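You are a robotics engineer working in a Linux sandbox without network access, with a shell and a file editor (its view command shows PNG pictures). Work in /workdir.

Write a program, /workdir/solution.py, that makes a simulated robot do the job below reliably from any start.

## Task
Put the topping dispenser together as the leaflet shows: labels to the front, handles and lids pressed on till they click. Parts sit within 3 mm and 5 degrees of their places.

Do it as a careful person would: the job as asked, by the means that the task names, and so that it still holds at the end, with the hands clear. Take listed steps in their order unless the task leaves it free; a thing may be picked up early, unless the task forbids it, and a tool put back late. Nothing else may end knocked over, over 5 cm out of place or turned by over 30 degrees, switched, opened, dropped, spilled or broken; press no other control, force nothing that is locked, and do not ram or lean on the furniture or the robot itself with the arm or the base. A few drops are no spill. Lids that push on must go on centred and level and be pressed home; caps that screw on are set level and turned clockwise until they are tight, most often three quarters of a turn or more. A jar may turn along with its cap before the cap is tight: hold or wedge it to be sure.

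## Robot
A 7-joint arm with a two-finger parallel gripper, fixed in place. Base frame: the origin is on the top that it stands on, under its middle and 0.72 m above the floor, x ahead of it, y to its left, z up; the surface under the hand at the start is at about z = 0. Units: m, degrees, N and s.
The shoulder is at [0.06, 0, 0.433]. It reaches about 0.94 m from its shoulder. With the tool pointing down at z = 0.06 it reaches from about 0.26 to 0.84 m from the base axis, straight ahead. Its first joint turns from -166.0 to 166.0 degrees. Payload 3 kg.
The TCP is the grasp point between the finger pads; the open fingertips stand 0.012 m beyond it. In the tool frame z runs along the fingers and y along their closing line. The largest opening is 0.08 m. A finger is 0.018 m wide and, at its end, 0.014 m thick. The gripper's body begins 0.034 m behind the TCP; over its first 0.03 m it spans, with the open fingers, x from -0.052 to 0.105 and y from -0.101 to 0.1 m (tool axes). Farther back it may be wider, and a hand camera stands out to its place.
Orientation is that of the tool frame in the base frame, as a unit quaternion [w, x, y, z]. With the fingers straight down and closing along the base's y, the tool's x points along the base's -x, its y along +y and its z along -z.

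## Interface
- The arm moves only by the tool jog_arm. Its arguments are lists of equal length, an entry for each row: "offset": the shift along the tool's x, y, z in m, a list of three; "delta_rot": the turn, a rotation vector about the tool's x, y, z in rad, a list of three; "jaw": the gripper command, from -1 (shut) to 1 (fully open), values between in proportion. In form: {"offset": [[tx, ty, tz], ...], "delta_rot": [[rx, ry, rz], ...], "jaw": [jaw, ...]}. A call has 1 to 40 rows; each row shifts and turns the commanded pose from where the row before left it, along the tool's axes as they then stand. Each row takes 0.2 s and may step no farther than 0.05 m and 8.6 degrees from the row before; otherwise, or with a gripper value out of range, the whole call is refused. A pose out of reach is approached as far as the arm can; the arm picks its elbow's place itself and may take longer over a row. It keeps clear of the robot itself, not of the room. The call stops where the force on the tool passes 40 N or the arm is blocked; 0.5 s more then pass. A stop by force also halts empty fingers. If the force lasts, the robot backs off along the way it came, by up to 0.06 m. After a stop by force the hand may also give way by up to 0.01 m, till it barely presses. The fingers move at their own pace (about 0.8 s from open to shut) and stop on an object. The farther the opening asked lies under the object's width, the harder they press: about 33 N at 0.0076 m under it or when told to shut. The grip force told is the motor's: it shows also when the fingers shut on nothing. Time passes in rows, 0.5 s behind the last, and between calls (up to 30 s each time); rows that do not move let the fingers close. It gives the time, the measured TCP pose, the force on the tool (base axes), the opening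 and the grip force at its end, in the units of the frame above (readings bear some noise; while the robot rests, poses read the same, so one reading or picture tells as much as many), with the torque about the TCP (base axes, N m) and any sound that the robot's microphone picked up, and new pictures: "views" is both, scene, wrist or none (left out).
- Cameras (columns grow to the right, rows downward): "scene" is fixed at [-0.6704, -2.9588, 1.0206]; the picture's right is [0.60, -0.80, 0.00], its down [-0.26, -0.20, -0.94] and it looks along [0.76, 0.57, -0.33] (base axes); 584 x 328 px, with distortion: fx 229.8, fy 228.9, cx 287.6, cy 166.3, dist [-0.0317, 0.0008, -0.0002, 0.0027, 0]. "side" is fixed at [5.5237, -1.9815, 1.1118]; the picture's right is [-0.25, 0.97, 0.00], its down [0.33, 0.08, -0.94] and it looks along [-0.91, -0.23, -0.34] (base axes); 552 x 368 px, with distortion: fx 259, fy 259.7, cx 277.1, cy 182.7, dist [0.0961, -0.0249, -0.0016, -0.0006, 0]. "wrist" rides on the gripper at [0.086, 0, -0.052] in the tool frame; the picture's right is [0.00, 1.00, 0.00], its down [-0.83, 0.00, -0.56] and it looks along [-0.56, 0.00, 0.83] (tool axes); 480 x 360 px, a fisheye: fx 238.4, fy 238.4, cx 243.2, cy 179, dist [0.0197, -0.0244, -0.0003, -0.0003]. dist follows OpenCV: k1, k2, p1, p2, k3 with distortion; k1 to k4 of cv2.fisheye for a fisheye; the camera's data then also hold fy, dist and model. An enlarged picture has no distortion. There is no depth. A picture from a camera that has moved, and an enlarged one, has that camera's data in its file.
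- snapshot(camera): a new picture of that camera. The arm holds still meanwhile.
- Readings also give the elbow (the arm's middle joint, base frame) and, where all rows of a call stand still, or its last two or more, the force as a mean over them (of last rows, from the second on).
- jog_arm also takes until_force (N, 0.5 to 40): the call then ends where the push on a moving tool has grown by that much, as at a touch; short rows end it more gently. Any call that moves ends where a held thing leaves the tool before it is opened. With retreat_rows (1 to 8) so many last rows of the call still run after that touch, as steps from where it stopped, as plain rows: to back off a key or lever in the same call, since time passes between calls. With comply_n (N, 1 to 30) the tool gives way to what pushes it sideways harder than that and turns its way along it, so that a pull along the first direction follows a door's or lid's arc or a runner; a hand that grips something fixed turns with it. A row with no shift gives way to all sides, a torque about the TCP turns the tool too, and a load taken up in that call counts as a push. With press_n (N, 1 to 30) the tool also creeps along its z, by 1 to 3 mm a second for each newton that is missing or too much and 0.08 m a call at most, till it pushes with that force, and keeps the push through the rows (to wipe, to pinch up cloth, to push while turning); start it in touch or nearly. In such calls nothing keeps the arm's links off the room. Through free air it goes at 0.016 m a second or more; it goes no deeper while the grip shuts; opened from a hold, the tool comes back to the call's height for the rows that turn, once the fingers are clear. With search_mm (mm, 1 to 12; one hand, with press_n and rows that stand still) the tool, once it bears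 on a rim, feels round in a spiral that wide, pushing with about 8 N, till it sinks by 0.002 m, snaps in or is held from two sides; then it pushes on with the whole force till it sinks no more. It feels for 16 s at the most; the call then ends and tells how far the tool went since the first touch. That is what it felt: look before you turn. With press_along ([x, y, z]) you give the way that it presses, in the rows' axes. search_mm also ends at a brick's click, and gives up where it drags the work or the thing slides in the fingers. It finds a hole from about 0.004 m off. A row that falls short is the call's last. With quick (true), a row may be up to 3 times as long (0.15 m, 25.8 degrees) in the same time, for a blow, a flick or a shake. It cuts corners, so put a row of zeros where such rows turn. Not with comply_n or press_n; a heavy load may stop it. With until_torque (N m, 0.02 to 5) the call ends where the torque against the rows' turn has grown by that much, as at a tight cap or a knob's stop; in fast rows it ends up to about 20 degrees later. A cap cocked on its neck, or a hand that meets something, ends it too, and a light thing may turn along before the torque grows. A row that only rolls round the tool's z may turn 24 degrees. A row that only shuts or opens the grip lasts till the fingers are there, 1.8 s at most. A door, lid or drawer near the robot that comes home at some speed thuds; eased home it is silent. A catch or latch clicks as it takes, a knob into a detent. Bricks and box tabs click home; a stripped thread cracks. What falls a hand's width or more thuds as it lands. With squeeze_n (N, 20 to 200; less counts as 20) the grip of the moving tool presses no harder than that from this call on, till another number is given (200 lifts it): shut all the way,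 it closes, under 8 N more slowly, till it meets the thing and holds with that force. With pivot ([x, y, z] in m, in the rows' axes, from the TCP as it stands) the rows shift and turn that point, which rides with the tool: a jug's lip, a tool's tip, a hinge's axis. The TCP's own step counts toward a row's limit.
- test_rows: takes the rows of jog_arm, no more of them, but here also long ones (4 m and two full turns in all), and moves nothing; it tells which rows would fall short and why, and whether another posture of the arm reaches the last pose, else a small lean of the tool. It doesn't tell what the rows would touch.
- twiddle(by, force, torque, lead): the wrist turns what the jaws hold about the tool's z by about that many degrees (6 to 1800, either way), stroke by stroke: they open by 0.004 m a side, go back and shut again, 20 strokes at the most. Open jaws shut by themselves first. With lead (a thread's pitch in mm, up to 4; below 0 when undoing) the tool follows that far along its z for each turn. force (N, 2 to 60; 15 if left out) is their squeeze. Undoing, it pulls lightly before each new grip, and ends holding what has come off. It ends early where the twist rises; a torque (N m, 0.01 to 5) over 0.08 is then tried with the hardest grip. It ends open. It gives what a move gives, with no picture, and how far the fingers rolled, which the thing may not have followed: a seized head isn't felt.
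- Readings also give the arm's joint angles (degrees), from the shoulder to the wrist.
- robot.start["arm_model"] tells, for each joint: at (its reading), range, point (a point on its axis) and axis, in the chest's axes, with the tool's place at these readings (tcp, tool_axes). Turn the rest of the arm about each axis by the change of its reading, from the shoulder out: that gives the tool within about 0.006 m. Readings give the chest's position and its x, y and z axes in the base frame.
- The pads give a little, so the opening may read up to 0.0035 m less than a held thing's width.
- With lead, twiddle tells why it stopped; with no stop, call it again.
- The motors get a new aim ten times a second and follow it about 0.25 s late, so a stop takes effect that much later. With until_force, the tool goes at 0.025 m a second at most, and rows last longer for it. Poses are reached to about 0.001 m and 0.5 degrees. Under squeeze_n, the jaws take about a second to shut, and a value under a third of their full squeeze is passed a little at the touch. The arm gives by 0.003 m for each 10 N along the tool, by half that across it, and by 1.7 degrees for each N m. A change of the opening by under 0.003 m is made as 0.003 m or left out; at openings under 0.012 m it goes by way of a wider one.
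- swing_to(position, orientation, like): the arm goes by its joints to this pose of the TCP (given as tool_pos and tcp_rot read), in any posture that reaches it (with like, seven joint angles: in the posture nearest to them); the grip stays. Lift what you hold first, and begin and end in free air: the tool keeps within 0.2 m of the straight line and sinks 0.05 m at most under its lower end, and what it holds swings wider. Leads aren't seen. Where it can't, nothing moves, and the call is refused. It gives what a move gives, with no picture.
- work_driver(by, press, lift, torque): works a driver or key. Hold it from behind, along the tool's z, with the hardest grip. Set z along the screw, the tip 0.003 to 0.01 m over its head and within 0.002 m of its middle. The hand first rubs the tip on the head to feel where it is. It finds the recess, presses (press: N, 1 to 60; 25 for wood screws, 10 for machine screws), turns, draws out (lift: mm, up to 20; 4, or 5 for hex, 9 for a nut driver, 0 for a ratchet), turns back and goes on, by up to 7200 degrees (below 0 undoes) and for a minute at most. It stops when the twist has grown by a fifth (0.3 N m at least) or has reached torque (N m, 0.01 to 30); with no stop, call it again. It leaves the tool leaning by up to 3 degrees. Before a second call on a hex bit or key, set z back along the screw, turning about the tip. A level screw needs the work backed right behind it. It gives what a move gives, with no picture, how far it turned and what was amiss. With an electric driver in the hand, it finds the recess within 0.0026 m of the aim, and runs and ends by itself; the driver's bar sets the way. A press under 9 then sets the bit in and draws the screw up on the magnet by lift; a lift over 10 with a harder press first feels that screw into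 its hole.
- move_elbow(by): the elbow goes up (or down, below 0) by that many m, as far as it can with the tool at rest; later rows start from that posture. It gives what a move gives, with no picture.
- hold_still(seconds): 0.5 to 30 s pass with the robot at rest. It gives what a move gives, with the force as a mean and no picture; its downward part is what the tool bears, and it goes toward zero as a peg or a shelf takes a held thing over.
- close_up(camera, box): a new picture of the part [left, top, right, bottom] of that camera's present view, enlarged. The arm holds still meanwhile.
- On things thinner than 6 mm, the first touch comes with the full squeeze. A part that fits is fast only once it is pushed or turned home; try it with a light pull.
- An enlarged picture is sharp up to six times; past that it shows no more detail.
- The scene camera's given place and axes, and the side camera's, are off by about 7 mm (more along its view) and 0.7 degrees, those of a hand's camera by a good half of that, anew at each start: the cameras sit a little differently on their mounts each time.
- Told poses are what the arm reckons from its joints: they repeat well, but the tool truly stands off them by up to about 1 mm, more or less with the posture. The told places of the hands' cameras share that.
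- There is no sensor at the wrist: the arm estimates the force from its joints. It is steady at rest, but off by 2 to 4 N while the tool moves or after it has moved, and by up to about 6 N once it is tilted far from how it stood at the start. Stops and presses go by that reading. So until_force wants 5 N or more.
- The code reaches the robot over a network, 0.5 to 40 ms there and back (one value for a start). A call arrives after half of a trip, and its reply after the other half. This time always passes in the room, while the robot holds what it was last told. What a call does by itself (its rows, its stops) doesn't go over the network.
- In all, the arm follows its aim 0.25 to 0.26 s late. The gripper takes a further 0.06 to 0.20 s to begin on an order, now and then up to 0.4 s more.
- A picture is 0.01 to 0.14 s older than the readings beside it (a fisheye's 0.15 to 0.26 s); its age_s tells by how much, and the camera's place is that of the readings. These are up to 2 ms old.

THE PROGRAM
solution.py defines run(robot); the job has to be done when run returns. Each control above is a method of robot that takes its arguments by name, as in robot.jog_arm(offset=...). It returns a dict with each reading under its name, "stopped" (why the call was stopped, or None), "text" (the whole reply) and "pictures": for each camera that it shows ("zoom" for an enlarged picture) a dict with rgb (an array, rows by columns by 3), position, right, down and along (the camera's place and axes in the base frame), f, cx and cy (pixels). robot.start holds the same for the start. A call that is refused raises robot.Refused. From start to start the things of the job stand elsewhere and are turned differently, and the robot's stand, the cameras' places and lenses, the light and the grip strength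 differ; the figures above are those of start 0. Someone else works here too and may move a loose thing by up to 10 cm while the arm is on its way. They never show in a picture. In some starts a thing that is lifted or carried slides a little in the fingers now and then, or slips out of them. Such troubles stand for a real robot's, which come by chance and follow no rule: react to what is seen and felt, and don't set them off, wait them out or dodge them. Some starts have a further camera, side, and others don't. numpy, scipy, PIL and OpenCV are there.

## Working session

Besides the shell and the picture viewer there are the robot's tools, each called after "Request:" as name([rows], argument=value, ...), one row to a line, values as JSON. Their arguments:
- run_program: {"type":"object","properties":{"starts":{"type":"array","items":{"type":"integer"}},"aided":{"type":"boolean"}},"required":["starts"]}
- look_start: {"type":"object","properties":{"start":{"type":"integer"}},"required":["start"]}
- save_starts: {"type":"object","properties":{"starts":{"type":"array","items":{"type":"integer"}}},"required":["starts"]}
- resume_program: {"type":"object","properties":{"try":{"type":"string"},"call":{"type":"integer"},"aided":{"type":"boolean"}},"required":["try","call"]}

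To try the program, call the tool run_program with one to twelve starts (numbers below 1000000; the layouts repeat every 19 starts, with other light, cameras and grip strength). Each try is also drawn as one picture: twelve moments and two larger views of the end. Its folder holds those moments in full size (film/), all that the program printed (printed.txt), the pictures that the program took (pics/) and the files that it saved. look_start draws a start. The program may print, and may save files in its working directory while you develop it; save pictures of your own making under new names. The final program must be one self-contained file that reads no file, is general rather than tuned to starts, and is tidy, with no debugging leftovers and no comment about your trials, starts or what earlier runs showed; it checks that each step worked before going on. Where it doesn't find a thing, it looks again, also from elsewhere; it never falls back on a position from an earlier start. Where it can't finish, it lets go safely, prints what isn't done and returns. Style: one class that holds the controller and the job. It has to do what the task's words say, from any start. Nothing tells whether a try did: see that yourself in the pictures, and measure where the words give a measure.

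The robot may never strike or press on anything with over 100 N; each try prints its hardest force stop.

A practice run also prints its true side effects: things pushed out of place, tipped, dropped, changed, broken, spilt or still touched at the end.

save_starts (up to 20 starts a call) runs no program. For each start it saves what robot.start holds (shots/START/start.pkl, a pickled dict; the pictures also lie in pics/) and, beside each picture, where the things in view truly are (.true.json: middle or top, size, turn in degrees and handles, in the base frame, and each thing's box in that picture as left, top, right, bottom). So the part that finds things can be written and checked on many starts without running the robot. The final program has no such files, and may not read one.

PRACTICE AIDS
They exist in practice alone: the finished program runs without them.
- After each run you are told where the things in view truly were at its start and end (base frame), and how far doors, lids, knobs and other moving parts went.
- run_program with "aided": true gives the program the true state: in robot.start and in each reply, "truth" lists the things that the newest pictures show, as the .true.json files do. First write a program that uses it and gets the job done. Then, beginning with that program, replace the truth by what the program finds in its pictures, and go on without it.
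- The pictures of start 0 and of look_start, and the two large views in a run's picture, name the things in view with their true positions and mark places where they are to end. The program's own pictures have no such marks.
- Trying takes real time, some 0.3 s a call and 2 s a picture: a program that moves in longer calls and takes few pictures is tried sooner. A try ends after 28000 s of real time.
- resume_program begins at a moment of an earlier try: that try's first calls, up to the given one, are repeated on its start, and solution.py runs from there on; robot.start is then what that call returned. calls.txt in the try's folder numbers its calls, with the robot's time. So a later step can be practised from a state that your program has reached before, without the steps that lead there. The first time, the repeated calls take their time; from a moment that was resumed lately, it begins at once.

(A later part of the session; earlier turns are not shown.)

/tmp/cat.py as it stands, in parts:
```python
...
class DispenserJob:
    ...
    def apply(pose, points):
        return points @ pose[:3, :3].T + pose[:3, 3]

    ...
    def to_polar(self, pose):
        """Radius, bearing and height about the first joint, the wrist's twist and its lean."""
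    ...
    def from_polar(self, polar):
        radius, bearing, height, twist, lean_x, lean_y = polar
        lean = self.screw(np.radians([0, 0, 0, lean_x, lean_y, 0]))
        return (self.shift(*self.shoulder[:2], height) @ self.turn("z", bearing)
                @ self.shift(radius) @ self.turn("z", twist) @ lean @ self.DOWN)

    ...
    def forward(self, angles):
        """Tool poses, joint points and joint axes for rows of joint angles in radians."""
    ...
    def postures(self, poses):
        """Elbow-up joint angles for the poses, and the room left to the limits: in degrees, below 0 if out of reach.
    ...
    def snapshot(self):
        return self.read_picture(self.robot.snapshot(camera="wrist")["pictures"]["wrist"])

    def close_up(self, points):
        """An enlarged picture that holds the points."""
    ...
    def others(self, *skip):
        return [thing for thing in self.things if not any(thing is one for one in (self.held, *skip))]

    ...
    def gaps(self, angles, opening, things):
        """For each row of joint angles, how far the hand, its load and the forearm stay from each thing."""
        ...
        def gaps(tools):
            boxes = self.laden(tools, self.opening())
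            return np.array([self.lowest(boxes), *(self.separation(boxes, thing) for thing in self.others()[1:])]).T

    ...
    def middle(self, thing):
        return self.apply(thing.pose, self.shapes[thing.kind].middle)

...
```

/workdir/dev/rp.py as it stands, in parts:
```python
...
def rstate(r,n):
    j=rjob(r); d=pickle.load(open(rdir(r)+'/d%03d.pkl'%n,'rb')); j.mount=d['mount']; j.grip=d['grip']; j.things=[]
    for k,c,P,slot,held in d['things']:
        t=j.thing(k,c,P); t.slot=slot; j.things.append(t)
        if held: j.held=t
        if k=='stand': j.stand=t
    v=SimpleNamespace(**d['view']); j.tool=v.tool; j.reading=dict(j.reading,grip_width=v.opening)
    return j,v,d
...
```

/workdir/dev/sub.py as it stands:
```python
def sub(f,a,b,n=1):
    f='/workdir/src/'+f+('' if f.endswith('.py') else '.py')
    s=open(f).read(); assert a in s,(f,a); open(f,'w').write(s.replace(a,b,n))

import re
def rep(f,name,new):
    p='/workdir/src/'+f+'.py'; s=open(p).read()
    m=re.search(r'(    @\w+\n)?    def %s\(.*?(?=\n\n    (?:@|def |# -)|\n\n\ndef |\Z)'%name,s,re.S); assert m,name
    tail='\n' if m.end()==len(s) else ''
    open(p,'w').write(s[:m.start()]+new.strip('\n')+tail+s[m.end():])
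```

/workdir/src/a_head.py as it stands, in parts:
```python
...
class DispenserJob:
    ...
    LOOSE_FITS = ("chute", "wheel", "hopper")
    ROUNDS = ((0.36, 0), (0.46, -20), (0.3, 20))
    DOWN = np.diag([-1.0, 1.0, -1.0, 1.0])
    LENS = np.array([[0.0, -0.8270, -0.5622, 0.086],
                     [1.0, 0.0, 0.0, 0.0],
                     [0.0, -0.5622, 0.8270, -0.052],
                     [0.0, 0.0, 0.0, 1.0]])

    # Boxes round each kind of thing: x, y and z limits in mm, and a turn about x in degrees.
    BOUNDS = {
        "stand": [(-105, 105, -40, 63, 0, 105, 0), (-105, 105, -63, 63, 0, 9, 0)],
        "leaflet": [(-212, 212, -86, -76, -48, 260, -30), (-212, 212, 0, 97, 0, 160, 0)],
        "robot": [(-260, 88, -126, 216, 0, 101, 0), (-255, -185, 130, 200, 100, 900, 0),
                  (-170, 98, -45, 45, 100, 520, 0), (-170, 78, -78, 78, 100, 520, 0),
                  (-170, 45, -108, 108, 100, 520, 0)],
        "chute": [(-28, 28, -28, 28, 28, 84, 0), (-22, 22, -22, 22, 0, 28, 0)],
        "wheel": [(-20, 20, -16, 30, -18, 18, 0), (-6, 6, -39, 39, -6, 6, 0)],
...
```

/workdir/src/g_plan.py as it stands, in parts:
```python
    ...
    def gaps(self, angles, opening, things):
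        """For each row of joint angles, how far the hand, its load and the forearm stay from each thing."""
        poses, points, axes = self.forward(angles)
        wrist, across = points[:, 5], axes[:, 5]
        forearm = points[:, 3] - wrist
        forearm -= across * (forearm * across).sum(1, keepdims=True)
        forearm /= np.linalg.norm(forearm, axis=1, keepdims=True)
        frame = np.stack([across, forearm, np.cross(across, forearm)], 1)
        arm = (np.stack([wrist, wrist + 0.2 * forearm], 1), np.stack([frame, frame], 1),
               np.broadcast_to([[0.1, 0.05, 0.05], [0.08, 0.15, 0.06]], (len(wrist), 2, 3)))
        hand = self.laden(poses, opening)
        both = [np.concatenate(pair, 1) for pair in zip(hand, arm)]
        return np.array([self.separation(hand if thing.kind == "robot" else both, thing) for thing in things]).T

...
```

```bash
cd /workdir; cat src/i_grasp.py
```

```text
    # --------------------------------------------------------------- planning

    def fitted(self, kind, slot):
        """The part of that kind in the slot, or None."""
        return next((thing for thing in self.things if thing.kind == kind and thing.slot == slot), None)

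    def assembled(self):
        return [thing for thing in self.things if thing.slot is not None]

    def loose(self, kind=None):
        return [thing for thing in self.things
                if thing.kind in self.PARTS and thing.slot is None and kind in (None, thing.kind)]

    def mate(self, kind, slot):
        return self.stand if kind == "chute" else self.fitted(self.PARTS[kind].onto, slot)

    def belongs(self, part, slot):
        return part.kind != "hopper" or part.colour == self.colours[slot]

    def goal(self, kind, slot, like=None):
        """Where the part belongs; of its like turns, the one nearest to the given pose."""
        pose = self.mate(kind, slot).pose @ self.shift(*np.array(self.PARTS[kind].place) * MM)
        if kind == "chute":
            pose = pose @ self.shift(0.1 * slot - 0.05)
        return pose if like is None else self.twin(kind, pose, like)

    def twin(self, kind, pose, like):
        axis, step = self.PARTS[kind].twins
        return max((pose @ self.turn(axis, angle) for angle in range(0, 360, step)),
                   key=lambda other: np.sum(other[:3, :3] * like[:3, :3]))

    def holds(self, part, aside):
        """Where the fingers may hold a part: a point (mm), the directions in which they
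        may close, its width there (mm) and a cost; with aside, also to move it only."""
        x, y, _ = np.eye(3)
        ring = [self.turn("z" if part.kind == "lid" else "y", angle)[:3, 0] for angle in range(0, 180, 15)]
        holds = {
            "chute": [((0, 0, 70), (x, y), 56, 0), ((0, 0, 78), (x, y), 56, 10)],
            "wheel": [((0, -36.5, 0.5), ring, 8, 0), ((0, -39.5, 5), (x,), 8, 15)],
            "handle": [((0, -3, 0), ring, 32, 0), ((0, -7, 0), (x,), 32, 5), ((0, -7, 5), (x,), 32, 12)],
            "hopper": [((0, 0, 80), (x, y), 56, 0), ((0, 0, 90), (x, y), 56, 10)],
            "lid": [((0, 0, 25.5), ring, 18, 0)],
        }[part.kind]
        return holds + aside * {
            "chute": [((0, 0, up), (x, y), 56, 20) for up in (38, 54)]
            + [((0, 0, 13), (x, y), 44, 25)] * int(part.pose[2, 2] < -0.9),
            "wheel": [((0, along, up), (x,), width, 5 + abs(along - 7) + up)
                      for along in (-6, 7, 20) for up, width in ((0, 40), (21, 21))] + [((0, 42.5, 0), (x,), 8, 20)],
            "handle": [((0, 0, up), (y,), 20, 23 + up) for up in (7, 14)],
            "hopper": [((0, 0, up), (x, y), 56, 20) for up in (12, 22, 36, 50, 65)],
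            "lid": [((0, 0, 8), (x, y), 56, 20)] + [((side, 0, 8), (y,), 56, 25) for side in (-16, 16)],
        }[part.kind]

    def grasps(self, part, tilts, aside=False):
        """Ways to take a part where it lies; one that leans on something, also by the fingertips alone."""
        pose, found = self.rolled(part.kind, part.pose), []
        for point, ways, width, cost in self.holds(part, aside):
            opening = min(80, width + 22) * MM
            for way, side, tilt, up in itertools.product(ways, (1, -1), tilts, (0, 7) if part.leaning else (0,)):
                way = side * pose[:3, :3] @ way
                if abs(way[2]) < (0.13 if len(ways) > 2 else 0.52):
                    lean = np.radians(abs(tilt))
                    tip = (12 * np.cos(lean) + 9 * np.sin(lean)) * MM
                    place = self.apply(pose, np.array(point) * MM)
                    place[2] = max(place[2] + up * MM + (tip - 12 * MM) * (part.kind == "lid"),
                                   tip + 2.5 * MM + abs(way[2]) * (opening / 2 + 0.015))
                    tool = (self.shift(*place) @ self.turn("z", np.degrees(np.arctan2(-way[0], way[1])))
                            @ self.turn("x", np.degrees(np.arcsin(way[2]))) @ self.tool_pose((0, 0, 0), 0, tilt))
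                    grip = np.linalg.solve(tool, part.pose)
                    end_on = part.kind == "wheel" and grip[0, 3] < -0.01
                    found.append(SimpleNamespace(grip=grip, width=width * MM, tilt=tilt, opening=opening,
                                                 cost=cost + 6 * up + abs(tilt) / 2 + 35 * end_on))
        return found

    def strain(self, part, tools, opening, backs=((0, 0, 0), (0, 0, 0.04), (0, 0, 0.08))):
        """How awkward each tool pose and the way to it are: infinite where they can't be, more where
        the like has failed before, and BLOCKED more for each loose part that is in the way."""
        tools, things = np.array(tools), self.others(part)
        movable = np.array([thing.kind in self.PARTS and thing.slot is None for thing in things])
        gaps, room = np.ones((len(tools), len(things))), np.full(len(tools), 90.0)
        gaps[:, 0] = self.lowest(self.hand_at(tools, 0, 6))
        for back in [*backs, None]:
            usable = (gaps[:, ~movable].min(1) > 2 * MM) & (room > 3)
            if back is not None and usable.any():
                nearer, less = self.clearance(self.shift(*back) @ tools[usable], opening, things)
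                gaps[usable], room[usable] = np.minimum(gaps[usable], nearer), np.minimum(room[usable], less)
        blocks = movable & (gaps < 4 * MM)
        costs = 60 * np.exp(-np.where(blocks, 1, gaps).min(1).clip(0) / (6 * MM)) + 2 * np.maximum(0, 22 - room)
        for failed in self.failed:
            alike = np.einsum("nij,ij->n", tools[:, :3, :3], failed[:3, :3]) > 1 + 2 * np.cos(np.radians(18))
            costs += 50 * alike * (np.linalg.norm(tools[:, :3, 3] - failed[:3, 3], axis=1) < 0.03)
        return np.where(usable, costs + self.BLOCKED * blocks.sum(1), np.inf)

    def passes(self, plan):
        """The tool poses that the hand passes at the plan's part, and its opening there."""
        if plan.grasp is None:
            tools, opening = [self.shift(*share * plan.way) @ plan.tool for share in (0, 0.5, 1)], 0
        else:
            tools, opening = [plan.part.pose @ np.linalg.inv(plan.grasp.grip)], plan.grasp.opening
        return [self.shift(z=up) @ tool for tool in tools for up in (0, 0.04, 0.08)], opening

    def in_the_way(self, plan):
        things = [thing for thing in self.loose() if thing is not plan.part]
        gaps = self.clearance(*self.passes(plan), things)[0]
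        return [thing for thing, gap in zip(things, gaps.T) if gap.min() < 4 * MM]

    def best_grasps(self, part, grasps, count):
        """The easiest of the grasps, with the strain of the pick added to their cost."""
        for opening in {grasp.opening for grasp in grasps}:
            group = [grasp for grasp in grasps if grasp.opening == opening]
            tools = [part.pose @ np.linalg.inv(grasp.grip) for grasp in group]
            clear = self.separation(self.hand_at(tools, opening), part) > 1.5 * MM
            for grasp, cost in zip(group, np.where(clear, self.strain(part, tools, opening), np.inf)):
                grasp.cost += cost
        return sorted((grasp for grasp in grasps if np.isfinite(grasp.cost)), key=lambda grasp: grasp.cost)[:count]

    @staticmethod
    def turns_left(part):
        """How many quarter turns bring the part the same way up as it is to be fitted."""
        if part.kind in ("wheel", "handle"):
            return int(abs(part.pose[2, 1]) > 0.3)
        return int(part.pose[2, 2] < 0.9) + int(part.pose[2, 2] < -0.4)

    def ready(self, part):
        return not (part.leaning or self.turns_left(part))

    def plan_fit(self, part, slot):
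        """The best way to take the part from where it lies to its slot, or None."""
        spec, goal = self.PARTS[part.kind], self.goal(part.kind, slot)
        grasps = self.best_grasps(part, self.grasps(part, range(-30, 41, 10)), 100) if self.ready(part) else []
        if not grasps:
            return None
        axis, step = spec.twins
        angles = range(0, 360, step) if axis == "z" else (0, -15, 15, -30, 30)
        options = list(itertools.product(grasps, angles))
        tools = [goal @ self.turn(axis, angle) @ np.linalg.inv(grasp.grip) for grasp, angle in options]
        plans = []
        for standoff, above, extra in ((22, 0.025, 0), (10, 0.005, 60)):
            out = -goal[:3, :3] @ spec.way * (spec.depth + standoff) * MM
            path = [(0, 0, 0), out, (0, 0, 0.05), out + (0, 0, above)]
            costs = self.strain(part, tools, grasps[0].width + 0.01, path)
            costs += [extra + grasp.cost + abs(angle) / 3 * (axis == "y") for grasp, angle in options]
            best = costs.argmin()
            if np.isfinite(costs[best]):
                plans.append(SimpleNamespace(part=part, grasp=options[best][0], tool=tools[best], slot=slot,
                                             standoff=standoff, cost=costs[best]))
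            if costs[best] < 100:
                break
        return min(plans, key=lambda plan: plan.cost, default=None)

    def free_spots(self, part, count=8):
        """The most open places among those between which the parts lay, and the room round them."""
        cells = self.level(0)[::4, ::4].reshape(-1, 3)
        reach = np.linalg.norm(cells[:, :2] - self.shoulder[:2], axis=1)
        cells = cells[(self.inside(cells) > 0) & (reach > 0.24) & (reach < 0.66)]
        room = np.minimum(0.05 + self.inside(cells), self.room_at(cells, self.others(part)))
        spots = []
        for index in np.argsort(-room):
            if room[index] > 0.05 and all(np.linalg.norm(cells[index] - spot) > 0.05 for spot, _ in spots):
                spots.append((cells[index], room[index]))
        return spots[:count]

    def plan_move(self, part, slot=None, keep_clear=None, righting=False):
        """The best way to set the part down elsewhere, or None; with righting, turned toward the way up that it needs.

        With slot, it is to be easy to go on from there; with keep_clear, out of the way of that plan.
        """
        pairs, options = self.rightings(part) if righting else self.levellings(part), []
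        for (grasp, tilt), (spot, room), yaw in itertools.product(pairs, self.free_spots(part), range(0, 360, 30)):
            cost = grasp.cost + 400 * max(0, 0.14 - room) + 60 * np.linalg.norm(spot - part.pose[:3, 3])
            tool = self.set_down(part, grasp, tilt, spot[:2], yaw)
            options.append(SimpleNamespace(part=part, grasp=grasp, tool=tool, slot=None, cost=cost))
        if not options:
            return None
        costs = self.strain(part, [option.tool for option in options], max(grasp.opening for grasp, _ in pairs))
        if keep_clear is not None:
            hand = self.hand_at(*self.passes(keep_clear))
            for index in np.flatnonzero(np.isfinite(costs)):
                placed = self.thing(part.kind, None, options[index].tool @ options[index].grasp.grip)
                costs[index] += self.BLOCKED * (self.separation(hand, placed).min() < 0.015)
        for option, cost in zip(options, costs):
            option.cost += cost if cost < self.BLOCKED else np.inf
        options = sorted((option for option in options if np.isfinite(option.cost)), key=lambda option: option.cost)
        if slot is None or not options:
            return options[0] if options else None
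        home, tried = (part.pose, part.leaning), []
        for option in options:
            part.pose, part.leaning = self.rested(part.kind, option.tool @ option.grasp.grip), False
            if len(tried) < 8 and not any(np.less(self.gap(part.pose, pose), (0.1, 40)).all() for _, pose in tried):
                option.then = self.prospect(part, slot)
                option.cost += option.then + self.BLOCKED * self.turns_left(part)
                tried.append((option, part.pose))
                if option.then < 70:
                    break
        part.pose, part.leaning = home
        return min((option for option, _ in tried), key=lambda option: option.cost)

    def prospect(self, part, slot):
        """How awkward the part's next step toward the slot is."""
        steps = [self.plan_fit(part, slot)] if self.ready(part) else [grasp for grasp, _ in self.rightings(part)]
        return min((step.cost for step in steps if step), default=10 * self.BLOCKED)

    def levellings(self, part):
        """The easiest grasps, each with the tilt of the tool that brings the part nearest to a way that it can lie."""
        def lean(grasp, tilt):
            pose, axis = self.tool_pose((0, 0, 0), 0, tilt) @ grasp.grip, "xyz".index(self.PARTS[part.kind].twins[0])
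            slopes = np.arcsin(np.clip([pose[2, axis], self.rested(part.kind, pose)[2, axis]], -1, 1))
            return np.degrees(np.ptp(slopes)) + abs(tilt - grasp.tilt) / 4

        return [(grasp, min(range(-40, 61, 4), key=lambda tilt: lean(grasp, tilt)) if part.leaning else grasp.tilt)
                for grasp in self.best_grasps(part, self.grasps(part, range(-45, 66, 5), True), 6)]

    def pushers(self, part):
        """Poses of the shut hand, turned and leaning all ways, with its tips at several heights of the part."""
        low, top = np.percentile(self.apply(part.pose, self.shapes[part.kind].corners)[:, 2], (0, 100))
        turns = itertools.product(range(0, 360, 30), range(-45, 61, 15), (0, -25, 25))
        hands = self.stand.pose @ [self.tool_pose((0, 0, 0), yaw, tilt) @ self.turn("x", roll)
                                   for yaw, tilt, roll in turns]
        hands[:, :3, 3] = np.c_[-0.012 * hands[:, :2, 2], np.zeros(len(hands))]
        hands[:, 2, 3] = -self.lowest([boxes[:, :6] for boxes in self.hand_at(hands, 0)])
        heights = [max(low + 3 * MM, share * top) for share in (0, 0.3, 0.7)]
        hands = np.vstack([self.shift(*self.middle(part)[:2], height) @ hands for height in heights])
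        return hands[self.lowest(self.hand_at(hands, 0)) > 2 * MM]

    def push_ways(self, part):
        """The shifts by which the part can be pushed, each with a cost: less where it can be taken sooner."""
        lying = self.thing(part.kind, part.colour, self.rested(part.kind, part.pose))
        grasps = self.grasps(lying, (-20, 0, 20, 40), True)
        takes = lying.pose @ np.linalg.inv([grasp.grip for grasp in grasps])
        middle, lengths = self.middle(part), np.arange(0, 0.2, 0.02)
        for heading in range(0, 360, 15):
            way = (self.stand.pose @ self.turn("z", heading))[:3, 0]
            shifts = np.array([self.shift(*length * way) for length in lengths])
            room = self.room_round(part, shifts, *self.loose())
            on_table = self.inside(middle + shifts[:, :3, 3]) > min(0, self.inside(middle)) - 0.02
            free = np.argmin(np.r_[on_table & (room > min(room[0], 5 * MM) - 2 * MM), False])
            need = next((lengths[index] for index in range(2, free, 2)
                         if self.strain(part, shifts[index] @ takes, grasps[0].opening).min() < np.inf), 0.25)
            if free > 2 and (need < 0.25 or room[free - 1] > max(room[0], 0)):
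                way *= min(need + 0.02, lengths[free - 1], 0.08)
                crowded = self.room_round(part, [self.shift(*way / 2), self.shift(*way)]).min() < 0
                yield way, 1000 * (need - min(room[free - 1], 0.08)) + 80 * crowded

    def plan_push(self, part):
        """The best way to push a part that can't be taken toward where it can, or None."""
        hands, plans = self.pushers(part), []
        for way, cost in self.push_ways(part):
            backs = np.outer(np.arange(0.016, 0.08, 0.006), -way / np.linalg.norm(way))
            starts = np.array([self.shift(*back) @ hands for back in backs])
            gaps = self.separation(self.hand_at(starts.reshape(-1, 4, 4), 0), part).reshape(starts.shape[:2])
            starts = starts[np.argmax(gaps > 3 * MM, 0), range(len(hands))][gaps.max(0) > 3 * MM]
            starts = starts[(self.separation(self.hand_at(self.shift(*0.2 * way) @ starts, 0, 6), part) > 0)
                            & (self.separation(self.hand_at(self.shift(z=0.03) @ starts, 0), part) > 2 * MM)]
            if len(starts):
                path = [(0, 0, 0), (0, 0, 0.04), (0, 0, 0.08), way / 2, way, way + (0, 0, 0.05)]
                costs = (cost + self.strain(part, starts, 0, path) + 20 * np.abs(starts[:, 2, 1])
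                         + 1000 * np.abs(starts[:, 2, 3] - 0.012 - 0.6 * self.middle(part)[2]))
                self.log("shove", way, len(starts), cost, costs.min())  #D
                plans.append(SimpleNamespace(part=part, grasp=None, slot=None, tool=starts[costs.argmin()],
                                             way=way, cost=costs.min()))
        return min((plan for plan in plans if np.isfinite(plan.cost)), key=lambda plan: plan.cost, default=None)

    def rightings(self, part):
        """The easiest grasps, each with the tilt of the tool that turns the part toward the way up that it needs."""
        swing = 72 if part.kind == "handle" else 36 if part.kind == "lid" and part.pose[2, 2] < -0.95 else 90
        pairs = [(grasp, grasp.tilt + way * swing) for way in (-1, 1)
                 for grasp in self.best_grasps(part, self.grasps(part, -way * np.array([25, 36, 47, 58]), True), 24)]
        pairs = [pair for pair in pairs if self.righted(part, self.tool_pose((0, 0, 0), 0, pair[1]) @ pair[0].grip)
                 and self.lowest(self.hand_at([self.set_down(part, *pair, (0, 0), 0)], 0, 6))[0] > 2 * MM]
        return sorted(pairs, key=lambda pair: pair[0].cost)[:4]

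    def righted(self, part, pose):
        """Whether the part, let go at the pose, is nearer to the way up that it needs."""
        pose = self.rested(part.kind, pose)
        return abs(pose[2, 1]) < 0.3 if part.kind == "handle" else pose[2, 2] > part.pose[2, 2] + 0.15

    def set_down(self, part, grasp, tilt, place, yaw):
        """The tool pose at which the held part touches the table at the place."""
        return self.lay(part.kind, self.tool_pose((0, 0, 0), yaw, tilt) @ grasp.grip, place) @ np.linalg.inv(grasp.grip)

    def rolled(self, kind, pose):
        """The pose, with a wheel or handle rolled to that one of its like turns whose z is nearest to up."""
        step = {"wheel": 60, "handle": 5}.get(kind, 360)
        if abs(pose[2, 1]) > 0.99:
            return pose
        return pose @ self.turn("y", step * round(np.degrees(np.arctan2(pose[2, 0], pose[2, 2])) / step))

    def rested(self, kind, pose):
        """The pose in which a part comes to lie on the table when it is let go at the pose."""
        ups, pose = np.array(self.PARTS[kind].rests, float), self.rolled(kind, pose)
        if kind not in ("wheel", "handle"):
            ups = np.vstack([self.apply(self.turn("z", angle), ups) for angle in range(0, 360, 90)])
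        up = max(ups @ pose[:3, :3].T, key=lambda way: way[2])
        return self.lay(kind, self.upright(up) @ pose, self.apply(pose, self.shapes[kind].middle)[:2])

    def upright(self, up):
        """The least turn that makes the direction point up."""
        axis = np.cross(up, (0, 0, 1)) + (1e-9, 0, 0)
        return self.screw(np.r_[0, 0, 0, axis / np.linalg.norm(axis) * np.arctan2(np.hypot(*up[:2]), up[2])])

    def lay(self, kind, pose, place):
        """The pose shifted so that the part lies on the table with its middle over the place."""
        middle, corners = (self.apply(pose, points) for points in (self.shapes[kind].middle, self.shapes[kind].corners))
        return self.shift(*(place - middle[:2]), -corners[:, 2].min()) @ pose

    def cramped(self):
        """Those newly found parts that will be much harder to take once the steps up to theirs are done."""
        def ease(part):
            grasps = self.best_grasps(part, self.grasps(part, range(-20, 41, 10), True), 1)
            return grasps[0].cost % self.BLOCKED if grasps else np.inf

        real, parts = self.things, [part for part in self.loose() if part.new]
        now, later = [ease(part) for part in parts], {}
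        self.things = list(real)
        for kind in self.PARTS:
            self.things += [self.thing(kind, None, self.goal(kind, slot), slot) for slot in (0, 1)]
            later.update({index: ease(part) for index, part in enumerate(parts) if part.kind == kind})
        self.things = real
        self.log("cramped", [(part.kind, now[index], later[index]) for index, part in enumerate(parts) if later[index] > 15])  #D
        for index, part in enumerate(parts):
            part.new = later[index] >= now[index] + 40
        return [part for part in parts if part.new]

    def plan_regrasp(self, part, slot):
        """The best move after which the part is easier to fit, or None."""
        righting = self.plan_move(part, slot, righting=True) if self.turns_left(part) else None
        if righting and righting.grasp.cost < self.BLOCKED:
            return righting
        plain = self.plan_move(part, slot)
        return plain if not righting or plain and max(plain.grasp.cost, plain.then) < self.BLOCKED else righting

    def plan_part(self, kind, slot):
        """The next move of a part of the kind toward the slot, or None."""
        parts = [part for part in self.loose(kind) if self.belongs(part, slot)]
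        if not parts:
            raise LookupError(f"no {kind} is to be seen")
        plans = [self.plan_fit(part, slot) for part in parts
                 if self.ready(part) and (kind != "hopper" or self.find_label(part))]
        if min((plan.cost for plan in plans if plan), default=np.inf) > 0.8 * self.BLOCKED:
            plans += [self.plan_regrasp(part, slot) for part in parts]
        return (min(filter(None, plans), key=lambda plan: plan.cost + 40 * (plan.slot is None), default=None)
                or next(filter(None, map(self.plan_push, parts)), None))

    def unblock(self, plan):
        """The plan, or the move that has to come first because a loose part is in its way. None if there is none."""
        for _ in range(4):
            blockers = self.in_the_way(plan) if plan else []
            if not blockers:
                return plan
            plan = self.plan_move(blockers[0], keep_clear=plan) or self.plan_push(blockers[0])
        return None

    def plan(self, kind, slot):
        """The next move toward getting a part into the slot: first of all, of what is or will be in the way."""
        strays = [part for part in self.loose() if part.leaning] + self.cramped()
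        plans = (self.unblock(self.plan_move(part) or self.plan_push(part)) for part in strays)
        return next(filter(None, plans), None) or self.unblock(self.plan_part(kind, slot))
```

```bash
cd /workdir/dev; export OMP_NUM_THREADS=1; cp -r ../src ../bak/src_ctx12; (timeout 2400 python3 t41.py > /tmp/t41_before.txt 2>&1 &) ; sleep 8; cat > t70.py <<'E'
from rp import *
np.set_printoptions(precision=3,suppress=True)
j,v,d=rstate('036_64',32)
a=np.radians([[52.7,45.8,-27.3,146.6,1.5,-4.0,-78.1]])
P,pts,ax=j.forward(a); print(ax[0,5], (j.things[-1].pose[:3,3]-pts[0,5])@ax[0,5])
print([(t.kind,round(g,3)) for t,g in zip(j.things,j.gaps(a,0.03,j.things)[0]) if g<0.05])
j,v,d=rstate('036_67',81)
for z in (0.13,0.12,0.11,0.1,0.09,0.06,0.027):
    T=j.from_polar([0.328,-1.35,z,-28.65,0,4]); A,room=j.postures([T])
    print(z,[(t.kind,round(g,3)) for t,g in zip(j.others(),j.gaps(A,0.018,j.others())[0]) if g<0.05], j.to_polar(v.tool))
E
python3 t70.py
```

```text
[-0.49   0.806 -0.333] 0.18153889017413946
[('stand', np.float64(0.042)), ('hopper', np.float64(0.031)), ('wheel', np.float64(0.008)), ('handle', np.float64(0.032)), ('chute', np.float64(0.016))]
0.13 [('hopper', np.float64(0.042))] [  0.329  -1.41    0.058 -28.638   0.097   4.062]
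0.12 [('hopper', np.float64(0.036))] [  0.329  -1.41    0.058 -28.638   0.097   4.062]
0.11 [('hopper', np.float64(0.038))] [  0.329  -1.41    0.058 -28.638   0.097   4.062]
0.1 [('stand', np.float64(0.042)), ('hopper', np.float64(0.038))] [  0.329  -1.41    0.058 -28.638   0.097   4.062]
0.09 [('stand', np.float64(0.041)), ('hopper', np.float64(0.039))] [  0.329  -1.41    0.058 -28.638   0.097   4.062]
0.06 [('stand', np.float64(0.041)), ('hopper', np.float64(0.039))] [  0.329  -1.41    0.058 -28.638   0.097   4.062]
0.027 [('stand', np.float64(0.041)), ('chute', np.float64(0.039)), ('hopper', np.float64(0.039))] [  0.329  -1.41    0.058 -28.638   0.097   4.062]
```

```bash
cd /workdir; cat > solution.py <<'E'
import cv2, numpy as np
def run(robot):
    s=robot.start
    print(s['joint angles'], s['tool_pos'], s['tcp_rot'])
    for cam in ('scene','side'):
        try:
            p=robot.snapshot(camera=cam)['pictures'][cam]
        except Exception as e:
            print(cam,e); continue
        d=np.array([0.33,0.08,0.2])-p['position']
        u=p['cx']+p['f']*(d@p['right'])/(d@p['along']); v=p['cy']+p['f']*(d@p['down'])/(d@p['along'])
        z=robot.close_up(camera=cam,box=[int(u-35),int(v-25),int(u+35),int(v+25)])['pictures']['zoom']
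        cv2.imwrite('z_%s.png'%cam,z['rgb'][:,:,::-1])
E
```

```text
(no output)
```

Request:
resume_program(try="036_start67", call=537, aided=true)

```text
start 67: the program ran to its end; ended at 984 s after 4 calls; force stops 0; side effects: topper lid0 is still touched; topper hopper0 is still touched; picture: runs/039_start67/film.png
truly, at the start (base frame, m): dispenser stand middle [0.327, 0.21, 0.053], turned 94.0 degrees; chute middle [0.394, 0.041, 0.042], turned -118.0 degrees; paddle wheel middle [0.513, 0.047, 0.018], turned 157.0 degrees; green hopper middle [0.282, 0.55, 0.048], turned -178.0 degrees; chute middle [0.32, 0.404, 0.042], turned -114.0 degrees; paddle wheel middle [0.509, 0.301, 0.018], turned 154.0 degrees; orange hopper middle [0.343, -0.072, 0.048], turned 144.0 degrees; dispenser handle middle [0.438, 0.208, 0.01], turned -36.0 degrees; hopper lid middle [0.524, -0.088, 0.013], turned 163.0 degrees; dispenser handle middle [0.438, 0.135, 0.01], turned 141.0 degrees; hopper lid middle [0.509, 0.554, 0.013], turned -118.0 degrees
truly, at the end (base frame, m): dispenser stand middle [0.327, 0.21, 0.053], turned 94.0 degrees; chute middle [0.321, 0.26, 0.119], turned 93.0 degrees; green hopper middle [0.328, 0.161, 0.199], turned 94.0 degrees; chute middle [0.327, 0.16, 0.119], turned -86.0 degrees; orange hopper middle [0.321, 0.26, 0.199], turned 93.0 degrees; dispenser handle middle [0.364, 0.262, 0.13], turned 94.0 degrees; hopper lid middle [0.39, -0.009, 0.045], turned 90.0 degrees; dispenser handle middle [0.37, 0.163, 0.13], turned -86.0 degrees; hopper lid middle [0.509, 0.554, 0.013], turned -118.0 degrees
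truly, parts that move: breakfast box left inner wall turns from 90 (shut) to 0 (open) degrees: 0 at the start, 0 to 0 on the way, 0 at the end; breakfast box left wall top turns from 90 (shut) to 0 (open) degrees: 0 at the start, 0 to 0 on the way, 0 at the end; breakfast box left outer wall turns from 90 (shut) to 0 (open) degrees: -0 at the start, -0 to -0 on the way, -0 at the end; breakfast box left front ear turns from 90 (shut) to 0 (open) degrees: -0 at the start, -0 to -0 on the way, -0 at the end
[-6.7, 31.4, 7.3, 157.6, 16.8, -5.7, 13.0] [0.3901, -0.0088, 0.0569] [-0.032, 0.258, 0.966, 0.011]
```

```bash
cd /workdir; cat /tmp/t41_before.txt | cut -c1-220; pgrep -af t41; cd runs/039_start67; python3 -c "
import cv2,numpy as np
a=[cv2.resize(cv2.imread('z_%s.png'%c),(800,520)) for c in('scene','side')]
cv2.imwrite('/tmp/a.png',np.hstack(a))"
```

```text
0 CH f1|CH f2|mv-wh f2 h2 c103|WH f2 h1|mv-wh f2 c110|WH f1 c65|mv-ha f2 h1 c126|HA f2 h1|mv-ha f2 h1 c119|HA f2 h1|HO f2 h2 c68|HO f1 h1|LI f2|LI f1 34s 0.4
1 CH f1|CH f1|WH f2 h1 c66|mv-ho f2|WH f2|mv-ha f2 h1 c126|HA f1|mv-ha f2 h1 c108|HA f2|HO f2 h3|HO f1|LI f1|LI f2 h1 27s 0.2
2 CH f1|CH f2|WH f2 h1|mv-wh f2 c75|WH f1 h1|mv-ha f2 h1 c152|HA f2 h3 c65|mv-ha f2 h1 c130|HA f2 h1|HO f2 h1|HO f1 h1|LI f2|LI f1 h1 27s 0.3
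3 CH f1|CH f2 h1|WH f2|mv-ho f2|WH f2|mv-ha f2 h1 c104|HA f2|mv-ha f2 c109|HA f2|HO f2|HO f2|LI f2|LI f1 28s 0.4
4 CH f1|CH f1|WH f2 h1|mv-wh f2 h1 c116|WH f1 h1|mv-ha f2 h1 c136|HA f2 h3|mv-ho f2 h1|mv-ha f2 h2 c106|HA f2 h2|HO f2 h1|HO f2|LI f2 h2|LI f2 33s 0.7
5 CH f1|CH f2 h2|WH f2 c65|mv-wh f2 h2 c128|WH f2 h1 c60|mv-ha f2 h2 c116|HA f2|mv-ha f1 h1 c111|HA f2|HO f2|HO f2 h2|LI f2|LI f1 26s 0.3
6 mv-ho f1 h2 c96|CH f1 h1|CH f2|WH f2 h1 c76|mv-wh f2 c102|WH f1 c62|mv-ha f2 h2 c155|HA f2 FLOWN c81|mv-ha f1 h3 c122|HA f2 h3|HO f2 h2|HO f2 h1|LI f1 h1|LI f1 h1 38s 0.4
7 CH f1|CH f1|WH f1 c63|mv-ho f2|WH f2|mv-ha f2 h2 c124|HA f2 h2|mv-ha f2 h1 c107|HA f2 h1|HO f2|HO f1 h1|LI f1 h1|LI f1 h2 28s 0.5
8 CH f1|CH f2 h1|WH f2 h2 c86|mv-wh f2 c110|WH f2 c67|mv-ha f2 h2 c102|HA f1 h1|mv-ha f2 h1 c98|HA f2|HO f2|HO f2|LI f2 h1|LI f2 23s 0.4
9 CH f1|CH f2 h1|WH f2|WH f2|mv-ha f2 c120|HA f2 h1|mv-ha f2 h2 c127|HA f2 h2|HO f2|HO f2 h1|LI f2 h1|LI f1 23s 0.4
10 CH f1|CH f2 h1|WH f2 h1|WH f1|mv-ha f2 h1 c111|HA f2|mv-ha f1 h1 c135|HA f1 h1|HO f2 h1|HO f2 h1|LI f1|LI f1 h2 24s 0.3
11 CH f1|CH f2 h1|WH f2|mv-ho f2|WH f2 h1|mv-ha f2 c111|HA f2|mv-ha f2 h3 c119|HA f2 h1|HO f2|HO f2 h1|LI f2|LI f1 26s 0.3
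12 CH f1|CH f2 h1|WH f2|WH f2|mv-ha f2 h1 c120|HA f3 h3|mv-ha f2 h2 c120|HA f2|HO f2 h1|HO f2 h3|LI f2 h2|LI f1 23s 1.6
13 CH f1|CH f1 h1|WH f2|WH f2 h1|mv-ha f2 h1 c117|HA f1|mv-ha f2 h1 c129|HA f2|HO f1|HO f2|LI f2|LI f1 22s 0.3
14 CH f1 h1|CH f1|mv-wh f2 h1 c102|WH f2|mv-wh f2 c133|WH f2 h1|mv-ha f2 h1 c116|HA f2|mv-ho f1|mv-ha f2 h1 c104|HA f2|HO f2|HO f2 h2|LI f2|LI f1 h1 33s 0.3
15 CH f1|CH f2 h3|mv-wh f2 h1 c74|WH f1|mv-wh f2 h1 c78|WH f1 h1|mv-ha f1 h1 c111|HA f2|mv-ha f2 h1 c115|HA f2 h1|HO f2|HO f2|LI f2 h1|LI f1 h1 27s 0.2
16 CH f1 h1|CH f2 h2 c62|WH f2|WH f1|mv-ha f2 c121|HA f2|mv-ha f2 h1 c122|HA f1|HO f2 h1|HO f2 h1|LI f2 h1|LI f1 23s 0.4
17 CH f1 h1|CH f1|WH f2|mv-ho f2|WH f2|mv-ha f2 h1 c108|HA f2|mv-ha f2 c120|HA f1|HO f1 h1|HO f2|LI f1 h1|LI f1 25s 0.3
18 CH f1 h2|CH f1 h1|WH f2 h4 c151|WH f2 h4 c156|mv-ha f2 h1 c231|HA f2 h5 c160|mv-ha f2 h2 c142|HA f2 c62|HO f2|HO f2 h1|LI f2 h1|LI f2 44s 0.6
```

View /tmp/a.png

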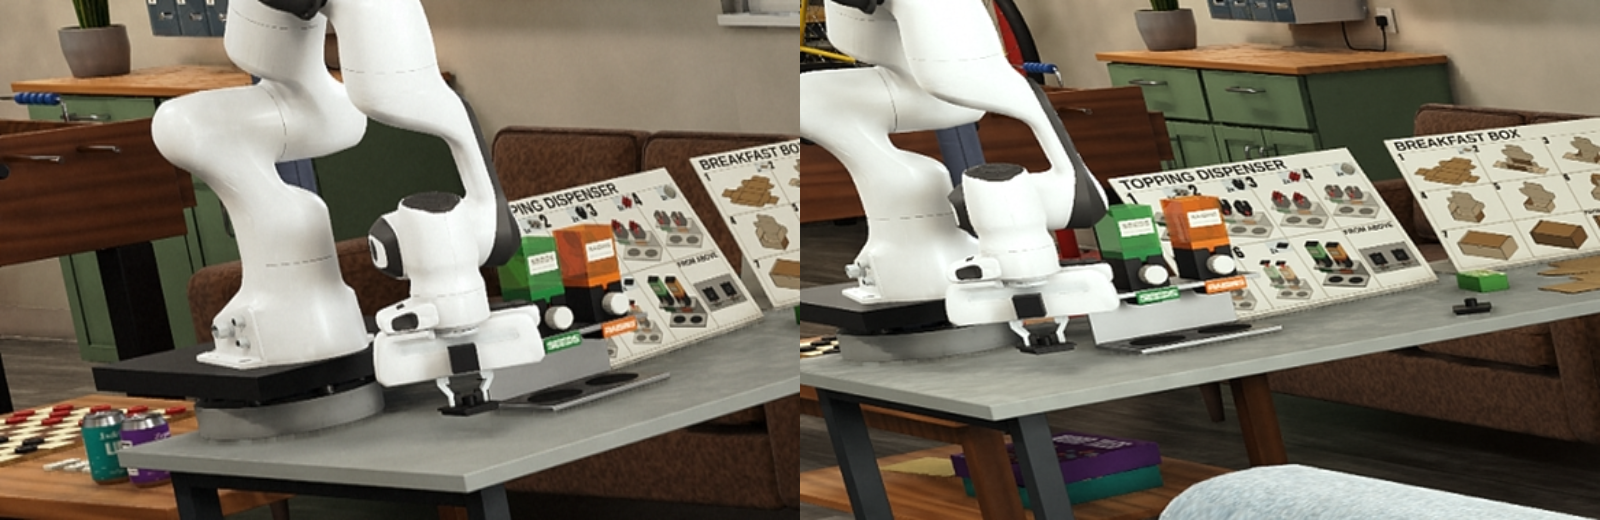

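```bash
cd /workdir/dev; export OMP_NUM_THREADS=1; python3 - <<'E'
from sub import *
sub('g_plan','''        arm = (np.stack([wrist, wrist + 0.2 * forearm], 1), np.stack([frame, frame], 1),
               np.broadcast_to([[0.1, 0.05, 0.05], [0.08, 0.15, 0.06]], (len(wrist), 2, 3)))
''','''        arm = (wrist[:, None] + self.FOREARM.mean(2) @ frame, np.repeat(frame[:, None], len(self.FOREARM), 1),
               np.broadcast_to(np.diff(self.FOREARM)[..., 0] / 2, (len(wrist), len(self.FOREARM), 3)))
''')
sub('a_head','''    # Boxes round each kind''','''    # Boxes round the forearm: limits from the wrist along its axis, toward the elbow and across both.
    FOREARM = MM * np.array([((-58, 100), (-52, 52), (-52, 52)), ((100, 135), (-50, 52), (-48, 48)),
                             ((-60, 130), (52, 140), (-50, 50)), ((-62, 100), (140, 350), (-60, 60))])
    # Boxes round each kind''')
E
cat > t70.py <<'E'
from rp import *
np.set_printoptions(precision=3,suppress=True)
for r,n,a in (('036_64',32,[52.7,45.8,-27.3,146.6,1.5,-4.0,-78.1]),('036_67',81,[-6.7, 31.4, 7.3, 157.6, 16.8, -5.7, 13.0])):
    j,v,d=rstate(r,n); a=np.radians([a])
    print([(t.kind,round(float(g),4)) for t,g in zip(j.others(),j.gaps(a,0.03,j.others())[0]) if g<0.05])
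    P,pts,ax=j.forward(a); w,c=pts[0,5],ax[0,5]; f=pts[0,3]-w; f-=c*(f@c); f/=np.linalg.norm(f); F=np.array([c,f,np.cross(c,f)])
    t=min((t for t in j.others() if t.kind in('chute','hopper') and t.slot is not None),key=lambda t:np.linalg.norm(j.middle(t)-w))
    p=(j.apply(t.pose,j.shapes[t.kind].points)-w)@F.T
    for lim in (0.1,0.11,0.12,0.125,0.13,0.135,0.14):
        q=p[p[:,0]<lim]
        if len(q): k=np.hypot(q[:,1].clip(None,0),q[:,2]).argmin(); print(t.kind,lim,q[k]*1000,np.hypot(*q[k,1:])*1000)
    print(np.degrees(j.postures(P)[0]))
E
python3 t70.py
```

```text
[('stand', 0.0304), ('hopper', 0.0314), ('wheel', 0.0079), ('handle', 0.0315), ('chute', -0.0187)]
chute 0.12 [119.442 -30.439 -16.898] 34.815225948866235
chute 0.125 [123.54  -29.252 -12.775] 31.91990896806781
chute 0.13 [129.687 -27.471  -6.59 ] 28.250561138569765
chute 0.135 [131.675 -26.766  -6.634] 27.575777383020455
chute 0.14 [131.675 -26.766  -6.634] 27.575777383020455
[[ 52.824  45.85  -27.051 146.585   3.263  -3.993 -79.531]]
[('stand', 0.0426), ('hopper', -0.0212)]
hopper 0.11 [109.98  -73.178 -54.219] 91.07578907529741
hopper 0.12 [119.653 -24.759 -28.924] 38.07336051231752
hopper 0.125 [124.784 -25.369 -15.122] 29.534232573996746
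hopper 0.13 [129.914 -25.979  -1.321] 26.012811602592766
hopper 0.135 [129.914 -25.979  -1.321] 26.012811602592766
hopper 0.14 [129.914 -25.979  -1.321] 26.012811602592766
[[ -7.02   31.271   3.6   158.09   -0.731  -5.853  26.862]]
```

```bash
cd /workdir/dev; export OMP_NUM_THREADS=1; python3 - <<'E'
from sub import *
sub('a_head','''    FOREARM = MM * np.array([((-58, 100), (-52, 52), (-52, 52)), ((100, 135), (-50, 52), (-48, 48)),
                             ((-60, 130), (52, 140), (-50, 50)), ((-62, 100), (140, 350), (-60, 60))])
''','''    FOREARM = MM * np.array([((-58, 100), (-50, 50), (-50, 50)), ((100, 120), (-42, 130), (-42, 42)),
                             ((120, 134), (-32, 60), (-32, 32)), ((-62, 100), (50, 350), (-60, 60))])
''')
E
python3 t70.py | grep "^\[("; (timeout 2400 python3 t41.py 0 1 2 3 4 5 6 7 8 9 > /tmp/t41_a.txt 2>&1 &) ; timeout 560 python3 t41.py 10 11 12 13 14 15 16 17 18 > /tmp/t41_b.txt 2>&1; sleep 30; cat /tmp/t41_a.txt /tmp/t41_b.txt | cut -c1-220
```

```text
[('stand', 0.0422), ('hopper', 0.0314), ('wheel', 0.0079), ('handle', 0.0315), ('chute', -0.0074)]
[('stand', 0.0426), ('hopper', -0.0073)]
0 CH f1|CH f2|mv-wh f2 h2 c105|WH f2 h1|mv-wh f2 c86|WH f1|mv-ha f2 h1 c126|HA f2 h1|mv-ha f2 h1 c119|HA f2 h1|HO f2 h2 c68|HO f1 h1|LI f2 h1|LI f2 h1 35s 0.2
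1 CH f1|CH f1|WH f2 h1 c66|mv-ho f2|WH f2|mv-ha f2 h1 c126|HA f1|mv-ha f2 h1 c108|HA f2|HO f2 h3|HO f1|LI f1|LI f2 h1 29s 0.2
2 CH f1|CH f2|WH f2 h1|mv-wh f2 c75|WH f1 h1|mv-ha f2 h1 c152|HA f2 h3 c65|mv-ha f2 h1 c130|HA f2 h1|HO f2 h1|HO f1 h1|LI f1|LI f2 h1 29s 0.6
3 CH f1|CH f2 h1|WH f2|mv-ho f2|WH f2|mv-ha f2 h1 c104|HA f2|mv-ha f2 c109|HA f2|HO f2|HO f2|LI f2|LI f1 28s 0.5
4 CH f1|CH f1|WH f2 h1|mv-wh f2 h1 c116|WH f1 h1|mv-ha f2 h1 c136|HA f2 h3|mv-ho f2 h1|mv-ha f2 h2 c107|HA f2 h2|HO f2 h1|HO f2|LI f2 h2|LI f2 33s 0.8
5 CH f1|CH f2 h2|WH f2 c65|mv-wh f2 h2 c128|WH f2 h1 c60|mv-ha f2 h2 c116|HA f2|mv-ha f1 h1 c111|HA f2|HO f2|HO f2 h2|LI f2|LI f1 27s 0.3
6 mv-ho f1 h2 c96|CH f1 h1|CH f2|WH f2 h1 c76|mv-wh f2 c102|WH f1 c62|mv-ha f2 h2 c155|HA f2 FLOWN c81|mv-ha f1 h3 c122|HA f2 h3|HO f2 h2|HO f2 h1|LI f1 h1|LI f1 h1 42s 0.4
7 CH f1|CH f1|WH f1 c63|mv-ho f2|WH f2|mv-ha f2 h2 c124|HA f2 h2|mv-ha f2 h1 c107|HA f2 h1|HO f2|HO f1 h1|LI f1|LI f1 h2 32s 0.6
8 CH f1|CH f2 h1|WH f2 h2 c86|mv-wh f2 c110|WH f2 c67|mv-ha f2 h2 c102|HA f1 h1|mv-ha f2 h1 c98|HA f2|HO f2|HO f2|LI f2 h1|LI f2 27s 0.5
9 CH f1|CH f2 h1|WH f2|WH f2|mv-ha f2 c120|HA f2 h1|mv-ha f2 h2 c127|HA f2 h2|HO f2|HO f2 h1|LI f2 h1|LI f1 28s 0.5
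10 CH f1|CH f2 h1|WH f2 h1|WH f1|mv-ha f2 h1 c111|HA f2|mv-ha f1 h1 c135|HA f1 h1|HO f2 h1|HO f2 h1|LI f1|LI f1 h2 26s 0.3
11 CH f1|CH f2 h1|WH f2|mv-ho f2|WH f2 h1|mv-ha f2 c111|HA f2|mv-ha f2 h3 c119|HA f2 h1|HO f2|HO f2 h1|LI f2|LI f1 28s 0.4
12 CH f1|CH f2 h1|WH f2|WH f2|mv-ha f2 h2 c117|HA f2 h1|mv-ha f2 h1 c120|HA f3 h1|HO f2 h1|HO f2 h3|LI f2 h2|LI f1 26s 1.1
13 CH f1|CH f1 h1|WH f2|WH f2 h1|mv-ha f2 h1 c117|HA f1|mv-ha f2 h1 c129|HA f2|HO f1|HO f2|LI f1|LI f2 26s 0.4
14 CH f1 h1|CH f1|mv-wh f2 h1 c102|WH f2|mv-wh f2 c133|WH f2 h1|mv-ha f2 h1 c116|HA f2|mv-ho f1|mv-ha f2 h1 c104|HA f2|HO f2|HO f2 h2|LI f2|LI f1 h1 38s 0.3
15 CH f1|CH f2 h3|mv-wh f2 h1 c74|WH f1|mv-wh f2 h1 c92|WH f1 h1|mv-ha f1 h1 c110|HA f2 h1|mv-ha f2 h1 c114|HA f2|HO f2|HO f2|LI f2 h1|LI f1 h1 31s 0.2
16 CH f1 h1|CH f2 h2 c62|WH f2|WH f1|mv-ha f2 c121|HA f2|mv-ha f2 h1 c122|HA f1|HO f2 h1|HO f2 h1|LI f2 h1|LI f1 26s 0.5
17 CH f1 h1|CH f1|WH f2|mv-ho f2|WH f2|mv-ha f2 h1 c108|HA f2|mv-ha f2 c120|HA f1|HO f1 h1|HO f2|LI f1 h1|LI f1 29s 0.3
18 CH f1 h2|CH f1 h1|WH f2 h4 c151|WH f2 h4 c156|mv-ha f2 h2 c223|HA f2 h4 c139|mv-ha f2 h2 c142|HA f2 c62|HO f2|HO f2 h1|LI f2 h1|LI f2 52s 0.7
```

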